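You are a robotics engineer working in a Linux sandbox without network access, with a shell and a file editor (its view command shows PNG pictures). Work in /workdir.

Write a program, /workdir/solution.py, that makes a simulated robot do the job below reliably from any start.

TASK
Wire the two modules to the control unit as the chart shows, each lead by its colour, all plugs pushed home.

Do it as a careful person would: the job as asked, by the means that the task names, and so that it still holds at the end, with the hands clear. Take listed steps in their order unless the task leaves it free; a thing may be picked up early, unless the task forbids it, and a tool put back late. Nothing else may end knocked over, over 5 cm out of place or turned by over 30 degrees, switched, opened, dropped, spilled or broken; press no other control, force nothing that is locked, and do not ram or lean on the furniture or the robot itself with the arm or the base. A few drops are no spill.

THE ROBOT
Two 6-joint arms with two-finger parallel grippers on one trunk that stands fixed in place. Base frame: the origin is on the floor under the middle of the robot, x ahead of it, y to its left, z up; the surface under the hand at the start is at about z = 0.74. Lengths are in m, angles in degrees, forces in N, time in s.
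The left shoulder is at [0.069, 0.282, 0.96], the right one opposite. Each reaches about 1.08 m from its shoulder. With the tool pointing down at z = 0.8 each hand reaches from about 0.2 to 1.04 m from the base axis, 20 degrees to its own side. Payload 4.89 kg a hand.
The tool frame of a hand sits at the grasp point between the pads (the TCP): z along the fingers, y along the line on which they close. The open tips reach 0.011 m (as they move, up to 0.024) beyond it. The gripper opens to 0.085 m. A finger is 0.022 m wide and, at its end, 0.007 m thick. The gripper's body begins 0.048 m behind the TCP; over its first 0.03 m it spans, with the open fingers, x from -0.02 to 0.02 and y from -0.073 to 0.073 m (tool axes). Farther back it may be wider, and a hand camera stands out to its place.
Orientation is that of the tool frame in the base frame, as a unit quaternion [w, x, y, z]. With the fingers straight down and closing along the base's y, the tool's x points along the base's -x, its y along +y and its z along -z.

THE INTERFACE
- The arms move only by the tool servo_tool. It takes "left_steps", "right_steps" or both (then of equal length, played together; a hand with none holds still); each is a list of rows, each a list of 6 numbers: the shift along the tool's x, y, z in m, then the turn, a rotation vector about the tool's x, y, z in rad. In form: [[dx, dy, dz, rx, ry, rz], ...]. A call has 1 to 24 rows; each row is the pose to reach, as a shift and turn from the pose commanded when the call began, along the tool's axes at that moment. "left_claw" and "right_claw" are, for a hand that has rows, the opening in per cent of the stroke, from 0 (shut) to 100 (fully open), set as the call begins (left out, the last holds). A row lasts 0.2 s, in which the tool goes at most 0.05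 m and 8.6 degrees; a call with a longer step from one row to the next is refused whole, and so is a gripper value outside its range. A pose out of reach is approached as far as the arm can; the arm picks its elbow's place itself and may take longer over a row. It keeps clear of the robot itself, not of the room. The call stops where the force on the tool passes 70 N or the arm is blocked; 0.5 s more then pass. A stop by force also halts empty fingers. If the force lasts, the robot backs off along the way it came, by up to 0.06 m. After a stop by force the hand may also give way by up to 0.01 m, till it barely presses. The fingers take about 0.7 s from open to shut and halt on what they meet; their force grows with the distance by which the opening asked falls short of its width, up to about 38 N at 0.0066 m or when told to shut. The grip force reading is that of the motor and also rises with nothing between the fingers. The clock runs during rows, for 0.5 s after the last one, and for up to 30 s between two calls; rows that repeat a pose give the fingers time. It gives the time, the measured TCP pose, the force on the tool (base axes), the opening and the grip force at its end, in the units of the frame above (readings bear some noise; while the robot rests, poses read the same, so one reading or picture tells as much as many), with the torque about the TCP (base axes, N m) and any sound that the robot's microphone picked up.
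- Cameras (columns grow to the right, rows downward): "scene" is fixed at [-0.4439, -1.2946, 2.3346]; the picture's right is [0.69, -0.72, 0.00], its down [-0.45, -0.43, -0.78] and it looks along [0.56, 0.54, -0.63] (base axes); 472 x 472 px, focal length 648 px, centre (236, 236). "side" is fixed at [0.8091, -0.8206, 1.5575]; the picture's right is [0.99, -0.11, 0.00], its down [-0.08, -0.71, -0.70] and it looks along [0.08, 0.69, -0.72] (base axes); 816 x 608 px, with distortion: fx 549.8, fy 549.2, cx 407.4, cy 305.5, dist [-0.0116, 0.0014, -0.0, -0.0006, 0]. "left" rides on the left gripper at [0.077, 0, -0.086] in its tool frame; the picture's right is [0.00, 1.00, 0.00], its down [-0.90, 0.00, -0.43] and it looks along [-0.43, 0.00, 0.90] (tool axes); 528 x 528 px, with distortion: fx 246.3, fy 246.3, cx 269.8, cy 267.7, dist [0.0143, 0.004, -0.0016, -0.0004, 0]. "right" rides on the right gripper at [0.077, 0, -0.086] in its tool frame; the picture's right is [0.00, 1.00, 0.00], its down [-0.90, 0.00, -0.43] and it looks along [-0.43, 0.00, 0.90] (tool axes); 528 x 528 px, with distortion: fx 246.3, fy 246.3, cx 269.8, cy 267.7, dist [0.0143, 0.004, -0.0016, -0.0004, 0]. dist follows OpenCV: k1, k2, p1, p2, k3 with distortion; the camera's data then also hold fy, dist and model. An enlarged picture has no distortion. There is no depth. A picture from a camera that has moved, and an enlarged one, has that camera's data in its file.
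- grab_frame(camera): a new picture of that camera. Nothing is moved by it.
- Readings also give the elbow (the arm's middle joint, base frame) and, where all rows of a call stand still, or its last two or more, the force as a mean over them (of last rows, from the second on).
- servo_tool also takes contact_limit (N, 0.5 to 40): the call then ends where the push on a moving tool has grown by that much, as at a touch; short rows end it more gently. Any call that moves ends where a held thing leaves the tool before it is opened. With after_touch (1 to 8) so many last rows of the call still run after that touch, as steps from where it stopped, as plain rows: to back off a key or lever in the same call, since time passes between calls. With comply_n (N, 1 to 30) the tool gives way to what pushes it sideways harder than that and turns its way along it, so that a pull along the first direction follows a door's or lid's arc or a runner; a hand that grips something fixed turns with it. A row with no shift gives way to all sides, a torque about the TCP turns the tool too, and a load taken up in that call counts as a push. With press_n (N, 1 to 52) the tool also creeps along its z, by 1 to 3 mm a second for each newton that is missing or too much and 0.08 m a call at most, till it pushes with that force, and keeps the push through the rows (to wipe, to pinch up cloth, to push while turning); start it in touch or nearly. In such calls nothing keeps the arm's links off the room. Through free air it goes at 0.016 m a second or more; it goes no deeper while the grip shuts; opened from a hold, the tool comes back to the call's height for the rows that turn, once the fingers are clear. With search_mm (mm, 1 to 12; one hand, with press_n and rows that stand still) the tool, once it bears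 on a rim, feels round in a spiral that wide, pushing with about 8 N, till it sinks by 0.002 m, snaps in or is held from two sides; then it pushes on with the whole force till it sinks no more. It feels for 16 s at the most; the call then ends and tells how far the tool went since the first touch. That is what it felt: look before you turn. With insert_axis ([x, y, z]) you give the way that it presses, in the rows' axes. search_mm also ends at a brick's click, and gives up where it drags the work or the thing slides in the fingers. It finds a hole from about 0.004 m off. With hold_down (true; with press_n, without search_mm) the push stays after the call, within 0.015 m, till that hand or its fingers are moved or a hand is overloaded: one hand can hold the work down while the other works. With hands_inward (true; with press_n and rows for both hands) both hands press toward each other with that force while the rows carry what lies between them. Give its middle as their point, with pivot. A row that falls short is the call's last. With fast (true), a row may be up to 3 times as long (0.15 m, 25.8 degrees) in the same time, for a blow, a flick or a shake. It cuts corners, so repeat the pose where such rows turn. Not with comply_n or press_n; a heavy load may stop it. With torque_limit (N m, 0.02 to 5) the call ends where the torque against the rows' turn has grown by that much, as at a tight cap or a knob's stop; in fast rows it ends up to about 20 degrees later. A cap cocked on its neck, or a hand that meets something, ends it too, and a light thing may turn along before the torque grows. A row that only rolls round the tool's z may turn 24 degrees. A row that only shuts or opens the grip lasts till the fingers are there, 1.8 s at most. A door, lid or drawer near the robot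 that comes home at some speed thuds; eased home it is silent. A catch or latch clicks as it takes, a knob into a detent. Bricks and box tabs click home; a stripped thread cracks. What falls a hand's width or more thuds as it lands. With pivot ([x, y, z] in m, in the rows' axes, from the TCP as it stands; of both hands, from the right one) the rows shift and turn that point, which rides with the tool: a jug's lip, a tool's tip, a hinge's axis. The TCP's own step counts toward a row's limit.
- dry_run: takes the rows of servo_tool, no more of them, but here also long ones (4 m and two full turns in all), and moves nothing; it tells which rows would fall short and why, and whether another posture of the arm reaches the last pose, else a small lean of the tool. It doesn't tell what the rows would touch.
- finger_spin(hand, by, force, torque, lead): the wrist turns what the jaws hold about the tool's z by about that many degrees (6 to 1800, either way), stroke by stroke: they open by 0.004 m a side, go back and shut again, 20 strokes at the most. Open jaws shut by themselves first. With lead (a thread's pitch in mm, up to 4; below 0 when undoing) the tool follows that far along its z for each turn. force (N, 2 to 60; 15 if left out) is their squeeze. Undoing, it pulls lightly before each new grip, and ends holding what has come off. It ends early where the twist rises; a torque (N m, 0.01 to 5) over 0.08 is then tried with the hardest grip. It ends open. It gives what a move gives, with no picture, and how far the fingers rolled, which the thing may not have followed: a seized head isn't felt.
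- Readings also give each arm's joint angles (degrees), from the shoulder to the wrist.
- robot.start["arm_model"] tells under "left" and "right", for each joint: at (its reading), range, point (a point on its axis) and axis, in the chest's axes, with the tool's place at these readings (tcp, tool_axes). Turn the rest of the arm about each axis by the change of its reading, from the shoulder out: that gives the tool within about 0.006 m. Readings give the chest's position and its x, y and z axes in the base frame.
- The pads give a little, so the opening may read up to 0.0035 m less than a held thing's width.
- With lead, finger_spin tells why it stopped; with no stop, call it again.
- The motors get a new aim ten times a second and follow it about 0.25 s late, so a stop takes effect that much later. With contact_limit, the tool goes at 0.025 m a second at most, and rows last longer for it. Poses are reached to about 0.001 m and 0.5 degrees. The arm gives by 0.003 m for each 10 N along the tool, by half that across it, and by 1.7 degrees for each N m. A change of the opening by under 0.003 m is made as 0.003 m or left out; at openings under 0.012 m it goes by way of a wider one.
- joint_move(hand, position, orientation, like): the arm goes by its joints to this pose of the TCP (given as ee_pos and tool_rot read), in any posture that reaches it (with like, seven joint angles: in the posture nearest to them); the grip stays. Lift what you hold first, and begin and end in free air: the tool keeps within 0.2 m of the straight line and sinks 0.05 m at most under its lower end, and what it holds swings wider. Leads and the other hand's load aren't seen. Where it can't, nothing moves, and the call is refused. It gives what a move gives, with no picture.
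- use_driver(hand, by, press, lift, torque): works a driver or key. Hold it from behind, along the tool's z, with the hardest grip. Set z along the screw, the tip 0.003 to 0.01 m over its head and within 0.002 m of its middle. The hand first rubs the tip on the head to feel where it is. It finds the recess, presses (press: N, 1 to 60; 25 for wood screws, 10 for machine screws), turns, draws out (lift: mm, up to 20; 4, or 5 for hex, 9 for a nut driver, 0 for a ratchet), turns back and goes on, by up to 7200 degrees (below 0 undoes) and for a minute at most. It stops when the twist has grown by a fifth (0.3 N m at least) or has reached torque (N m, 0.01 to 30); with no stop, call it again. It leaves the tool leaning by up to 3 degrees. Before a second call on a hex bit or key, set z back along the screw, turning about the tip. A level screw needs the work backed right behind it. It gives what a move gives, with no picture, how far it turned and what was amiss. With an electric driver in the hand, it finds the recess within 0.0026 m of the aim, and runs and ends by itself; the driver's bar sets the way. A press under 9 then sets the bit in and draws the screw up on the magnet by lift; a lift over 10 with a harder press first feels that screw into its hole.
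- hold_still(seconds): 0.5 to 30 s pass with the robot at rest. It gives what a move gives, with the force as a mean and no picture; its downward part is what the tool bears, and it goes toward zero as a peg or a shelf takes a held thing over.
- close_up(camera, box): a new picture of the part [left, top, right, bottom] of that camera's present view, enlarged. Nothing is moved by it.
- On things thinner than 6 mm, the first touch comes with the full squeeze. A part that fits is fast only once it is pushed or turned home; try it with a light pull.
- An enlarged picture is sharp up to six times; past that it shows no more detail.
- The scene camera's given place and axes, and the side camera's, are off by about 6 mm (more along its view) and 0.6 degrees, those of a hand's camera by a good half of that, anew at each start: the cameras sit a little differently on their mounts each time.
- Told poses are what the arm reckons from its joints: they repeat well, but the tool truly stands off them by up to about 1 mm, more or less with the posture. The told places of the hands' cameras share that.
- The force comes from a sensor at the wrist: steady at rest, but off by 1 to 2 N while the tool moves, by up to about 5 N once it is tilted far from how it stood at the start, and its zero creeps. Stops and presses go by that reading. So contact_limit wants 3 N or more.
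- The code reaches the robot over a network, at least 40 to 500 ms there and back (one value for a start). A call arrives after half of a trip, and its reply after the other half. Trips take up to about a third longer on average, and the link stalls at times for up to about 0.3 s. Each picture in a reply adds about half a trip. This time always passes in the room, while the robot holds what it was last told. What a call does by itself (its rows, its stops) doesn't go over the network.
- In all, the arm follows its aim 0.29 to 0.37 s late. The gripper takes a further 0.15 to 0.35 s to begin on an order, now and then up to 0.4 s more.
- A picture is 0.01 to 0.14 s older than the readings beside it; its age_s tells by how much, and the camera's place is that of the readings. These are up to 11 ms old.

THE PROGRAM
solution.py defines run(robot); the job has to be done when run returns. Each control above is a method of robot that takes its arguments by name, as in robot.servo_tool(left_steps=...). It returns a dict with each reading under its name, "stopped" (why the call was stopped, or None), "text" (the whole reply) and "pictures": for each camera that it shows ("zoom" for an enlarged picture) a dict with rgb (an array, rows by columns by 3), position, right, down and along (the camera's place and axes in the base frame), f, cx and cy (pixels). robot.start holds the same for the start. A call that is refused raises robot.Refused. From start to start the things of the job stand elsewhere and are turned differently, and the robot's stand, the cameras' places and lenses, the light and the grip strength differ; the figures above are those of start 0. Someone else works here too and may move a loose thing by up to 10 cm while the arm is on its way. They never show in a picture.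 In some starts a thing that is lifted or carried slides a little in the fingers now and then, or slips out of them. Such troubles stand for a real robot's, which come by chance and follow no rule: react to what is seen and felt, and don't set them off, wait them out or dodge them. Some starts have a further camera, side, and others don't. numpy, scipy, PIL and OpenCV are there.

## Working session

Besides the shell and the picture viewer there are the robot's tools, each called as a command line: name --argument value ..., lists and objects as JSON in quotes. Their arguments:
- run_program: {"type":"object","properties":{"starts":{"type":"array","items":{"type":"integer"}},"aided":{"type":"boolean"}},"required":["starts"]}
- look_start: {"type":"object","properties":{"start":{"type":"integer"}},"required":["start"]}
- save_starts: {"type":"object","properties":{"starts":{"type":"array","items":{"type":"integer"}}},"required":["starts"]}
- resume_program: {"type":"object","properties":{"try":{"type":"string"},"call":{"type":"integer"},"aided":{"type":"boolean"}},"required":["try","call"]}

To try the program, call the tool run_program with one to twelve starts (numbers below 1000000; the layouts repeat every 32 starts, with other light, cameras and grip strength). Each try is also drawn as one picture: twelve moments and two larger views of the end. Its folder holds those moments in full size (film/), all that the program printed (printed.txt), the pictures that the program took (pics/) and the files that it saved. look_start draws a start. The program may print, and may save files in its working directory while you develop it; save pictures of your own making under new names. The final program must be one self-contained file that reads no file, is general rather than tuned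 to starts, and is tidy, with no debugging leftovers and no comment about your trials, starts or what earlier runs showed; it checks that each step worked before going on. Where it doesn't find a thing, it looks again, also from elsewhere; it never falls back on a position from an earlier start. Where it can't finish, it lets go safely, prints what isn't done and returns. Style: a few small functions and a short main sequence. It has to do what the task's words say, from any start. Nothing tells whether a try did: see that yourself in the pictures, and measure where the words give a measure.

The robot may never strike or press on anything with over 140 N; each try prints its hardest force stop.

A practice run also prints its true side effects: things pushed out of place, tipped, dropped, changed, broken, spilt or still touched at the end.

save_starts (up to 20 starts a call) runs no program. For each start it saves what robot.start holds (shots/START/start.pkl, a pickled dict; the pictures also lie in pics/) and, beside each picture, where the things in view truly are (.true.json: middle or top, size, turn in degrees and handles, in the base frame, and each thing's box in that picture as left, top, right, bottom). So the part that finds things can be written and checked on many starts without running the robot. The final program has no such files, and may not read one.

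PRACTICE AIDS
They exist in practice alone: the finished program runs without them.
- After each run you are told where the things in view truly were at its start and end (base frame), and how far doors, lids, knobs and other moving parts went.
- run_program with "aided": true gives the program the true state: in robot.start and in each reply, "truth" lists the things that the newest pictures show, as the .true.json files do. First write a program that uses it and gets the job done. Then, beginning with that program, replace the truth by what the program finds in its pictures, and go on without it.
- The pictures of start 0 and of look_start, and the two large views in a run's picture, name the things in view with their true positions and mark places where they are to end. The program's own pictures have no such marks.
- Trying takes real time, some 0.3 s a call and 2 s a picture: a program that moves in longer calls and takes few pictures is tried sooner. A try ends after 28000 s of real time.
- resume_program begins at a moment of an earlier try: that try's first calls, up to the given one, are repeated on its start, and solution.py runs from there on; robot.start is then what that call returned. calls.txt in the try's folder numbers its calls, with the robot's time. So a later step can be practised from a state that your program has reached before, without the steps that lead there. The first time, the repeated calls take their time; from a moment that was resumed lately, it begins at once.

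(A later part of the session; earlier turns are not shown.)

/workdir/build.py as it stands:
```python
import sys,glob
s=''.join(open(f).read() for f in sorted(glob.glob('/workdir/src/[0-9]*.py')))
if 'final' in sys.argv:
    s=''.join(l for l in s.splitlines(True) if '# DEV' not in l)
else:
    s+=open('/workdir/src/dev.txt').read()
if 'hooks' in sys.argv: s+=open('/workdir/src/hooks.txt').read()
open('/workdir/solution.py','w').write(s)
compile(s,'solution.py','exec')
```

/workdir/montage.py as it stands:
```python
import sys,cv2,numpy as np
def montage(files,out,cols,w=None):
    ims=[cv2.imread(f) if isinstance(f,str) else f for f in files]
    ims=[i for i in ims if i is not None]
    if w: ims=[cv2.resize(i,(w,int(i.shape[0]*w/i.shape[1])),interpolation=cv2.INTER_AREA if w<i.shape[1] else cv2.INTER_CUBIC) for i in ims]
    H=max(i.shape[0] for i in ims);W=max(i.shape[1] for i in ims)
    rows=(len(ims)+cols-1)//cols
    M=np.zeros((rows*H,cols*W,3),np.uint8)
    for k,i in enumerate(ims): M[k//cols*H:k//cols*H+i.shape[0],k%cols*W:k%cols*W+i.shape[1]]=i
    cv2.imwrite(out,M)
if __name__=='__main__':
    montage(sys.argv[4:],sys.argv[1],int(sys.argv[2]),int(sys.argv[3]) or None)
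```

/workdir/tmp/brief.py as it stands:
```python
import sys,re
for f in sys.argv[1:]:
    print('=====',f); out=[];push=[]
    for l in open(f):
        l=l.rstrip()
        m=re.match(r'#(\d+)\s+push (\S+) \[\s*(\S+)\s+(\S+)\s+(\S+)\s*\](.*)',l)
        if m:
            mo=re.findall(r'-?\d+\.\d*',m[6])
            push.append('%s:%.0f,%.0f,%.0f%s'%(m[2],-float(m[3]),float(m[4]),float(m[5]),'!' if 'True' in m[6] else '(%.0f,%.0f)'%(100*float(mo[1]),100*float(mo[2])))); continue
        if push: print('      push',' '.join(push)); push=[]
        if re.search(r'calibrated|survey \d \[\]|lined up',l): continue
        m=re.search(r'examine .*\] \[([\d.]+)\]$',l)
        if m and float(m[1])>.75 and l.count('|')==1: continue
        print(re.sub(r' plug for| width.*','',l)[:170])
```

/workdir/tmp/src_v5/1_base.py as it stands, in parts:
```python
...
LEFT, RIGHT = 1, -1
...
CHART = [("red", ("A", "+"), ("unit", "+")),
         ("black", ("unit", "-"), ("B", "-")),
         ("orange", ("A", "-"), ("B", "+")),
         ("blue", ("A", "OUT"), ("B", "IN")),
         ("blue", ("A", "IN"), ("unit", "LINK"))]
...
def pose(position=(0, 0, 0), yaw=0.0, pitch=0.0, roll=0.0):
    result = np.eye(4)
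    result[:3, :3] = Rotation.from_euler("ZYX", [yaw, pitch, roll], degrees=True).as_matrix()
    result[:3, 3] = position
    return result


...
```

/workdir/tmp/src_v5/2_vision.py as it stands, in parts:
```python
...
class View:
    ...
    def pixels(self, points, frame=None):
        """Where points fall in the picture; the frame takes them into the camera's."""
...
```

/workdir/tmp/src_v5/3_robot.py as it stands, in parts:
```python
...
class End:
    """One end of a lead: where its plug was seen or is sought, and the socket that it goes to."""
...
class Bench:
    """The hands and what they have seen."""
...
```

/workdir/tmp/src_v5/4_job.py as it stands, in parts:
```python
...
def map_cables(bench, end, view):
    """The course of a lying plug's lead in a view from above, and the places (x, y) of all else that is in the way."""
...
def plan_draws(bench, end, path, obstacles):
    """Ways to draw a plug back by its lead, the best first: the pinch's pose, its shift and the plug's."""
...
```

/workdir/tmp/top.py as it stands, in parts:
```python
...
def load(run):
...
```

```bash
cd /workdir; python3 tmp/brief.py runs/014_start73/log.txt | tail -60; echo; python3 tmp/brief.py runs/014_start79/log.txt | head -70
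```

```text
#391   pinched 0.0 [-0.1 -0.3 -23.0|-0 -0 -0]
#396   examine orange B + [725.7 -146.1 748.6|-51 2 0] [0.63]
#396   cables {blue: np.int64(0), red: np.int64(0), orange: np.int64(0), black: np.int64(182)}
#396   uncover orange B + -0.042
#398    STOP right stopped in row 4 (right hand): the force on the tool changed [0.5 0.5 1.9]
#400   pinched 0.0067 [0.5 1.4 -5.3|0 0 -1]
#401    STOP right stopped in row 1 (right hand): the force on the tool changed [ 5.2 -0.4  1.2]
#401    CAUGHT right [ 5.2 -0.4  1.2] 0 3
the right hand was caught on its way
#404 == connect blue A IN 0
#406   box A [-0.2 0.1 1.3|-0 0 0] 0.53
#406   is_home blue A IN [-0.2 -0.0 0.1|-0 0 -0] 0.97 true <0.7 -0.1 -0.5 tilt 90>
#406 == connect blue A OUT 0
#408   box A [0.7 0.5 1.0|0 0 0] 0.65
#408   is_home blue A OUT [-0.4 -0.2 0.3|1 1 -0] 0.97 true <-0.1 0.0 -0.2 tilt 90>
#408 == connect red A + 0
#411   box A [0.3 0.5 1.0|-0 0 0] 0.66
#411   is_home red A + [-1.0 -0.7 0.3|2 0 -3] 0.97 true <0.0 -1.0 -0.2 tilt 91>
#411 == connect orange A - 0
#413   box A [0.3 0.8 1.1|-0 0 0] 0.51
#413   is_home orange A - [-0.7 0.1 0.6|-0 -0 0] 0.97 true <-0.4 -0.2 -0.3 tilt 91>
#413 == connect red unit + 0
#415   box unit [-6.4 -0.1 1.1|3 0 0] 0.24
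#415   is_home red unit + [-0.1 -1.8 0.0|-2 -0 -0] 0.27 true <0.3 -10.3 -0.3 tilt 90>
#417   box unit [0.2 -0.2 0.7|-0 0 0] 0.15
#418   search_box unit [859.2 82.5 740.8|9 0 0] 0.45
#418   is_home red unit + [-0.2 0.3 -0.4|-1 -0 1] 0.94 true <-0.1 1.0 0.0 tilt 90>
#418 == connect blue unit LINK 0
#421   box unit [0.3 -0.6 1.0|0 0 0] 0.78
#421   is_home blue unit LINK [-0.3 0.3 0.1|-0 0 0] 0.97 true <0.0 2.3 -0.2 tilt 90>
#421 == connect black unit - 0
#423   box unit [0.2 0.4 1.0|-0 0 0] 0.63
#423   is_home black unit - [-1.0 -1.3 -0.6|3 0 -1] 0.48 true <-1.4 0.2 -1.2 tilt 92>
#423 == connect blue B IN 0
#425   box B [0.5 0.6 0.5|-1 0 0] 0.05
#426   is_home blue B IN [-0.4 0.4 0.2|-0 0 -0] 0.88 true <0.4 1.4 -0.4 tilt 91>
#426 == connect orange B + 0
#431   examine orange B + [725.4 -146.2 748.4|-49 -0 -0] [0.65]
#431   cables {blue: np.int64(0), red: np.int64(0), orange: np.int64(0), black: np.int64(178)}
#431   uncover orange B + 0.017
#433    STOP right stopped in row 3 (right hand): the force on the tool changed [1.2 1.4 1.5]
#435   pinched 0.0 [0.3 0.0 -21.9|-0 -0 0]
#440   cables {blue: np.int64(0), red: np.int64(0), orange: np.int64(0), black: np.int64(87)}
#440   uncover orange B + -0.042
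#442    STOP right stopped in row 4 (right hand): the force on the tool changed [0.7 0.8 2.8]
#444   pinched 0.0037 [0.1 0.5 -5.1|0 -0 -0]
#449   cables {blue: np.int64(0), red: np.int64(0), orange: np.int64(0), black: np.int64(90)}
#449   uncover orange B + -0.026
#452   pinched 0.0096 [0.0 0.0 0.3|-0 0 -0]
#461   gripped right 0.017 off [-0.2 -0.0 0.1|-0 -0 0] [0.4 1.8 0.6] yaw 0 tilt 15 tips 1.4
#463   box B [0.2 0.9 0.8|-0 0 0] 0.58
#466   hold [0.6 -0.8 1.1|0 0 -0] 0.72 true <0.9 0.8 0.3 tilt 90>
      push 6.3:8,0,1(-7,4) 4.8:13,-1,2(7,5) 0.8:12,1,1!
#476   box B [-0.1 -0.2 0.9|0 0 0] 0.69
#476   is_home orange B + [-0.4 0.1 0.5|-0 0 -0] 0.97 true <0.1 2.2 -0.1 tilt 90>
#476 == connect black B - 0
#478   box B [-0.1 0.7 1.0|0 0 0] 0.53
#478   is_home black B - [-2.1 0.7 -1.1|-1 -0 -0] 0.55 true <-1.6 2.6 -1.2 tilt 93>
#478 == park 0
#480 real time 20:47:30 2848 {servo_tool: 2638, grab_frame: 47, close_up: 112}

===== runs/014_start79/log.txt
#0 == find_boxes 0
#22 == clear_front 0
#27 pairing 0.157 0.007
#27 == move_out orange A - 0
#35   gripped left 0.0168 off [0.7 -0.3 -0.3|0 -0 0] [ 0.  -0.2  0.8] yaw 0 tilt 7 tips 7.1
#35   lay orange A - [698.8 246.0 748.0|100 0 0] cost 0.033
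#44 == move_out blue unit LINK 0
#52   gripped right 0.03 off [-0.5 0.3 0.4|-0 -0 0] [ 1.  -0.3  2.1] yaw 90 tilt 15 tips 9.9
#52   lay blue unit LINK [691.7 -166.0 748.0|-108 0 0] cost 0.043
#63 == choose_outer_plug red unit + 0
#65 == connect red unit + 0
#66 make_ready red unit + [811.5 460.2 748.0|-148 0 0] turn 148
#72   gripped left 0.0168 off [-0.3 -0.8 -0.4|-0 0 0] [ 0.6 -0.8  0.8] yaw 180 tilt 15 tips 1.9
#72   lay red unit + [738.5 430.8 748.0|-80 0 0] cost 0.018
#85   gripped left 0.0168 off [0.4 0.2 0.3|-0 -0 -0] [ 0.7 -0.6  0.2] yaw 0 tilt 15 tips 1.0
#87   box unit [0.3 -0.6 0.9|0 0 0] 0.56
#90   hold [0.8 0.4 0.8|0 -0 -0] 0.72 true <0.6 0.1 -0.1 tilt 90>
      push 6.9:10,1,4(7,-3) 5.8:13,1,4(10,-2) 4.8:19,0,3(5,-4) 1.7:20,2,3(6,-3) -2.3:16,3,2!
#102   box unit [2.2 1.3 1.1|-1 0 0] 0.7
#102   is_home red unit + [0.1 -0.2 -0.2|1 -0 -0] 0.95 true <0.1 -1.2 -0.3 tilt 89>
#102 == connect red A + 0
#105 make_ready red A + [682.9 303.7 748.0|95 0 0] turn 95
no hand can get at the red A +
#105 == connect red A + 1
#109 make_ready red A + [683.1 303.9 748.0|95 0 0] turn 95
no hand can get at the red A +
#109 == connect red A + 2
#111 make_ready red A + [683.0 303.6 748.0|95 0 0] turn 95
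no hand can get at the red A +
#111 == connect red A + 3
#113 make_ready red A + [682.9 303.9 748.0|95 0 0] turn 95
no hand can get at the red A +
#113 == choose_outer_plug black unit - 0
#115 == connect black unit - 0
#117 make_ready black unit - [920.7 -459.2 748.0|164 0 0] turn 164
#123   gripped right 0.0172 off [-0.4 -0.0 0.9|0 0 0] [0.7 0.7 0.2] yaw 180 tilt 15 tips 0.7
#123   lay black unit - [789.6 -419.2 748.0|80 0 0] cost 0.0
#136   gripped right 0.0168 off [-0.6 -0.3 0.1|-0 -0 0] [ 0.5 -0.2 -0.3] yaw 0 tilt 15 tips 1.5
#139   box unit [-0.3 1.7 1.0|-0 0 0] 0.55
#142   hold [-0.8 -0.1 1.1|0 -0 -0] 0.64 true <-0.8 -1.4 -0.3 tilt 90>
      push 6.8:8,-1,3(7,3) 5.1:14,-2,3(1,-0) 1.3:10,-2,1!
#151   box unit [0.1 -0.2 0.9|0 0 0] 0.67
#151   is_home black unit - [0.3 0.1 -0.6|-0 0 -0] 0.53 true <-0.6 -0.6 -0.1 tilt 90>
#151 == connect black B - 0
#156   examine black B - [768.1 -208.3 747.6|-54 1 -5] [0.22] [765.7 -207.0 750.0|-56 -1 59] 0.82 <-0.4 0.6 1.0 tilt 90>
#158   examine black B - [770.0 -209.9 748.0|-57 -1 -1] [0.22] [766.0 -207.0 750.8|-56 -1 59] 0.77 <-0.6 -0.3 0.8 tilt 90>
#160   gripped right 0.016 off [-0.2 0.3 -0.5|0 -0 0] [ 1.2 -0.3  2.3] yaw 0 tilt 15 tips 7.5
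#162   box B [0.2 0.8 0.6|0 0 0] 0.49
#165   hold [-1.0 1.1 -0.1|0 0 -1] 0.64 [3.8 0.6 -4.5|0 -8 -0] 0.81 true <-0.9 -0.9 -1.2 tilt 86>
#167   hold [0.4 0.2 -0.1|0 -0 -0] 0.81 true <-4.4 -1.1 3.5 tilt 78>
      push 4.8:0,0,1(3,-1) 2.3:4,2,4(3,1) 1.9:12,1,5(5,1) 1.8:20,0,6(5,2) 1.7:26,-1,6(4,1) -0.6:29,-1,5(-6,-1) -0.7:41,-2,6(-14,-1) -0.8:46,-2,6(-12,-3)
#180   box B [0.5 -0.8 0.9|0 0 0] 0.56
#180   is_home black B - [-2.8 2.5 -0.5|-2 0 2] 0.2 true <-5.8 1.3 -1.1 tilt 92>
#182   box B [0.1 -0.1 1.0|-0 0 0] 0.55
#182   is_home black B - [-2.3 1.4 -1.0|-1 1 -1] 0.15 true <-5.9 1.4 -1.2 tilt 92>
#184   box B [-0.0 0.7 0.8|-0 0 0] 0.5
#184   is_home black B - [-6.3 2.3 -0.4|-4 1 5] 0.48 true <-5.9 0.7 -1.0 tilt 92>
#187   gripped right 0.016 off [0.4 -0.2 -0.6|0 0 -0] [ 1.  -0.8 -0.2] yaw 0 tilt 15 tips 36.9
      push 6.2:8,-0,1(4,1) 4.4:13,-1,2(11,3) 1.3:12,-2,2!
#195   box B [-0.2 -0.3 0.7|0 0 0] 0.56
#195   is_home black B - [-0.4 0.1 -0.7|-1 -0 1] 0.25 true <-0.7 -1.0 0.1 tilt 91>
#197   box B [0.0 -0.3 0.8|-0 0 0] 0.55
#197   is_home black B - [-0.1 0.2 -1.0|-1 0 -6] 0.42 true <-0.7 -0.7 -0.0 tilt 91>
#197 == connect orange A - 0
#208   gripped left 0.0172 off [-0.3 -0.5 -0.3|-0 -0 -0] [-0.7  0.4  0.7] yaw 0 tilt 15 tips 7.3
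#209    STOP left stopped in row 1 (left hand): the force on the tool passed i [3.3 0.  7.9]
#209    CAUGHT left [3.3 0.  7.9] 0 21
#213   box A [-0.5 0.9 0.8|0 0 0] 0.47
#216   hold [2.0 -1.3 -0.2|0 0 -0] 0.28 true <2.5 -2.4 -2.0 tilt 92>Exception ignored on flushing sys.stdout:
BrokenPipeError: [Errno 32] Broken pipe
```

```bash
cd /workdir; grep -n "^#3[3-6]" runs/014_start73/log.txt | cut -c1-330; cat > tmp/drawtest.py <<'E'
# offline test of map_cables/plan_draws: run call colour x y yaw
import sys;sys.path.insert(0,'/workdir');sys.path.insert(0,'/workdir/tmp')
from top import *
import time
def test(run,n,colour,x,y,yaw,anchor=None,edge=0.6):
    log,m,boxes,view=load(run)
    v=view(n)
    b=Bench.__new__(Bench); b.boxes=boxes; b.edge=edge; b.leads=[]
    for c,l,r in CHART:
        ends=End(c,LEFT,*l),End(c,RIGHT,*r); ends[0].other,ends[1].other=ends[1],ends[0]; b.leads.append(ends)
    b.ends=[e for l in b.leads for e in l]
    end=[e for e in b.ends if str(e)==colour][0]; end.pose=pose((x,y,0.748),yaw); end.other.home=bool(anchor)
    t=time.time()
    path,obs=map_cables(b,end,v); plans=plan_draws(b,end,path,obs); print(len(path),len(obs),len(plans),time.time()-t)
    im=np.ascontiguousarray(cv2.resize(v.rgb.astype(np.uint8),None,fx=2,fy=2)[...,::-1])
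    def P(p): return tuple(int(a) for a in 2*v.pixels(np.array([*p[:2],0.746])))
    for o in obs: cv2.circle(im,P(o),0,(255,0,255),-1)
    for p in path: cv2.circle(im,P(p),2,(0,255,0),-1)
    for cable,shift,ps in plans[:1]:
        cv2.arrowedLine(im,P(cable[:2,3]),P(cable[:2,3]+shift),(0,255,255),2); cv2.circle(im,P(end.pose[:2,3]+ps),12,(0,255,255),2)
    return im
if __name__=='__main__':
    ims=[test(*eval(a)) for a in sys.argv[1:]]
    montage(ims,'/workdir/tmp/m.png',2,900)
E
python3 build.py; grep -n "^#10[0-9]" runs/014_start79/log.txt | cut -c1-400; ls runs/014_start79/calls | tr '\n' ' '
```

```text
9:#34   examine blue plug for A OUT [790.1 330.4 749.3|80 0 -3] [0.85]
10:#36   gripped left 0.03 off [0.2 -0.5 0.4|-0 0 -0] [-0.3  0.4  0.6] yaw -90 tilt 15 tips 9.8
11:#36   lay blue plug for A OUT [701.4 339.0 748.0|96 0 0] cost 0.024
163:#333     push 6.5 [-7.1  0.3  2.5] [ 0.01 -0.07  0.02]
164:#334     push 5.3 [-14.4   0.    4. ] [ 0.07 -0.1   0.02]
165:#335     push 3.8 [-19.1   1.1   2.9] [-0.03 -0.08 -0.  ]
166:#336     push 0.0 [-15.4   0.5   2. ] True
167:#341   box A [0.2 -0.1 1.2|-0 0 0] 0.53
168:#341   is_home blue plug for A IN [-0.1 0.0 0.3|-0 1 -0] 0.97 true <0.5 0.1 -0.4 tilt 90>
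169:#341 == connect orange plug for B + 0
170:#343 survey 1 [] {orange: [([796.9 -171.5 747.3|-51 0 1], 0.71)]}
171:#345   examine orange plug for B + [795.0 -171.5 748.6|-52 0 0] [0.85]
172:#345   cables {blue: np.int64(0), red: np.int64(0), orange: np.int64(0), black: np.int64(170)}
173:#345   uncover orange plug for B + 0.017
174:#347   examine orange plug for B + [794.9 -171.2 749.4|-52 1 -0] [0.83]
175:#349   gripped right 0.017 off [0.2 -0.3 0.9|0 0 0] [ 0.2  0.7 -0.1] yaw 0 tilt 15 tips 0.6
176:#350    STOP right stopped in row 8 (right hand): the force on the tool changed [ 0.   2.6 -4.6]
177:#350    CAUGHT right [ 0.   2.6 -4.6] 6 15
178:#352    STOP right stopped in row 5 (right hand): the force on the tool changed [ 3.4  2.7 -4.3]
179:#352    CAUGHT right [ 3.4  2.7 -4.3] 4 28
181:#355    STOP right stopped in row 2 (right hand): the force on the tool changed [5.  0.8 0.8]
182:#358    CAUGHT right [ 13.7   1.8 -13.1] 3 4
184:#359 == connect orange plug for B + 1
185:#360    CAUGHT right [ 10.6  11.1 -24. ] 3 4
187:#361 == connect orange plug for B + 2
188:#364 survey 1 [] {orange: [([762.1 -175.7 746.4|-51 -0 4], 0.82)]}
189:#366   examine orange plug for B + [760.6 -175.6 748.5|-52 -1 -0] [0.78]
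190:#366   cables {blue: np.int64(0), red: np.int64(0), orange: np.int64(0), black: np.int64(263)}
191:#366   uncover orange plug for B + -0.026
192:#369   pinched 0.0096 [-0.2 -0.5 0.7|-0 0 -0]
40:#102   box unit [2.2 1.3 1.1|-1 0 0] 0.7
41:#102   is_home red plug for unit + [0.1 -0.2 -0.2|1 -0 -0] 0.95 true <0.1 -1.2 -0.3 tilt 89>
42:#102 == connect red plug for A + 0
43:#105 survey 1 [] {red: [([682.9 303.7 748.5|95 2 3], 0.62)], orange: [([699.4 245.2 747.4|99 0 -0], 0.52)], blue: [([664.2 302.4 747.0|91 -0 1], 1.0), ([704.0 278.1 747.5|177 1 1], 0.9)]}
44:#105 make_ready red plug for A + [682.9 303.7 748.0|95 0 0] turn 95
46:#105 == connect red plug for A + 1
47:#109 survey 2 [] {red: [([683.1 303.9 748.5|95 2 4], 0.59)], black: [([867.8 107.6 747.8|175 -0 -1], 0.41)], orange: [([700.0 247.3 747.7|100 -2 -5], 0.74)], blue: [([664.4 302.6 746.3|91 -1 2], 1.0), ([704.2 278.3 747.2|178 -1 1], 0.86)]}
48:#109 make_ready red plug for A + [683.1 303.9 748.0|95 0 0] turn 95
50:#109 == connect red plug for A + 2
003.jpg 005.jpg 007.jpg 009.jpg 011.jpg 014.jpg 016.jpg 018.jpg 020.jpg 022.jpg 025.jpg 027.jpg 029.jpg 031.jpg 033.jpg 041.jpg 044.jpg 046.jpg 048.jpg 050.jpg 060.jpg 063.jpg 065.jpg 066.jpg 068.jpg 070.jpg 079.jpg 081.jpg 083.jpg 087.jpg 090.jpg 102.jpg 105.jpg 107.jpg 109.jpg 111.jpg 113.jpg 115.jpg 117.jpg 119.jpg 121.jpg 130.jpg 132.jpg 134.jpg 139.jpg 142.jpg 151.jpg 154.jpg 156.jpg 158.jpg 162.jpg 165.jpg 167.jpg 180.jpg 182.jpg 184.jpg 195.jpg 197.jpg 199.jpg 202.jpg 204.jpg 206.jpg 213.jpg 216.jpg 225.jpg 227.jpg 236.jpg 239.jpg 241.jpg 243.jpg 247.jpg 250.jpg 259.jpg 262.jpg 265.jpg 268.jpg 271.jpg 273.jpg 275.jpg 277.jpg 286.jpg 288.jpg 290.jpg 294.jpg 296.jpg 298.jpg 308.jpg 311.jpg 322.jpg 325.jpg 328.jpg 338.jpg 340.jpg 343.jpg 345.jpg 347.jpg 349.jpg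 353.jpg 355.jpg 357.jpg 363.jpg 366.jpg 377.jpg 380.jpg 383.jpg 392.jpg 394.jpg 396.jpg 398.jpg 402.jpg 405.jpg 415.jpg 417.jpg 419.jpg 423.jpg 425.jpg 434.jpg 436.jpg 440.jpg 443.jpg 455.jpg 457.jpg 459.jpg 462.jpg 464.jpg 466.jpg 468.jpg 470.jpg 472.jpg 
```

```bash
cd /workdir; python3 tmp/drawtest.py "('runs/014_start73',343,'orange plug for B +',0.7969,-0.1715,-51,True)" "('runs/014_start79',105,'red plug for A +',0.6829,0.3037,95,True)" "('runs/014_start73',364,'orange plug for B +',0.7621,-0.1757,-51,True)" "('runs/014_start79',111,'red plug for A +',0.6829,0.3037,95,True)"
```

```text
30 15673 833 0.2506837844848633
30 30362 833 0.22721004486083984
30 20236 833 0.2337050437927246
30 30305 833 0.24244999885559082
```

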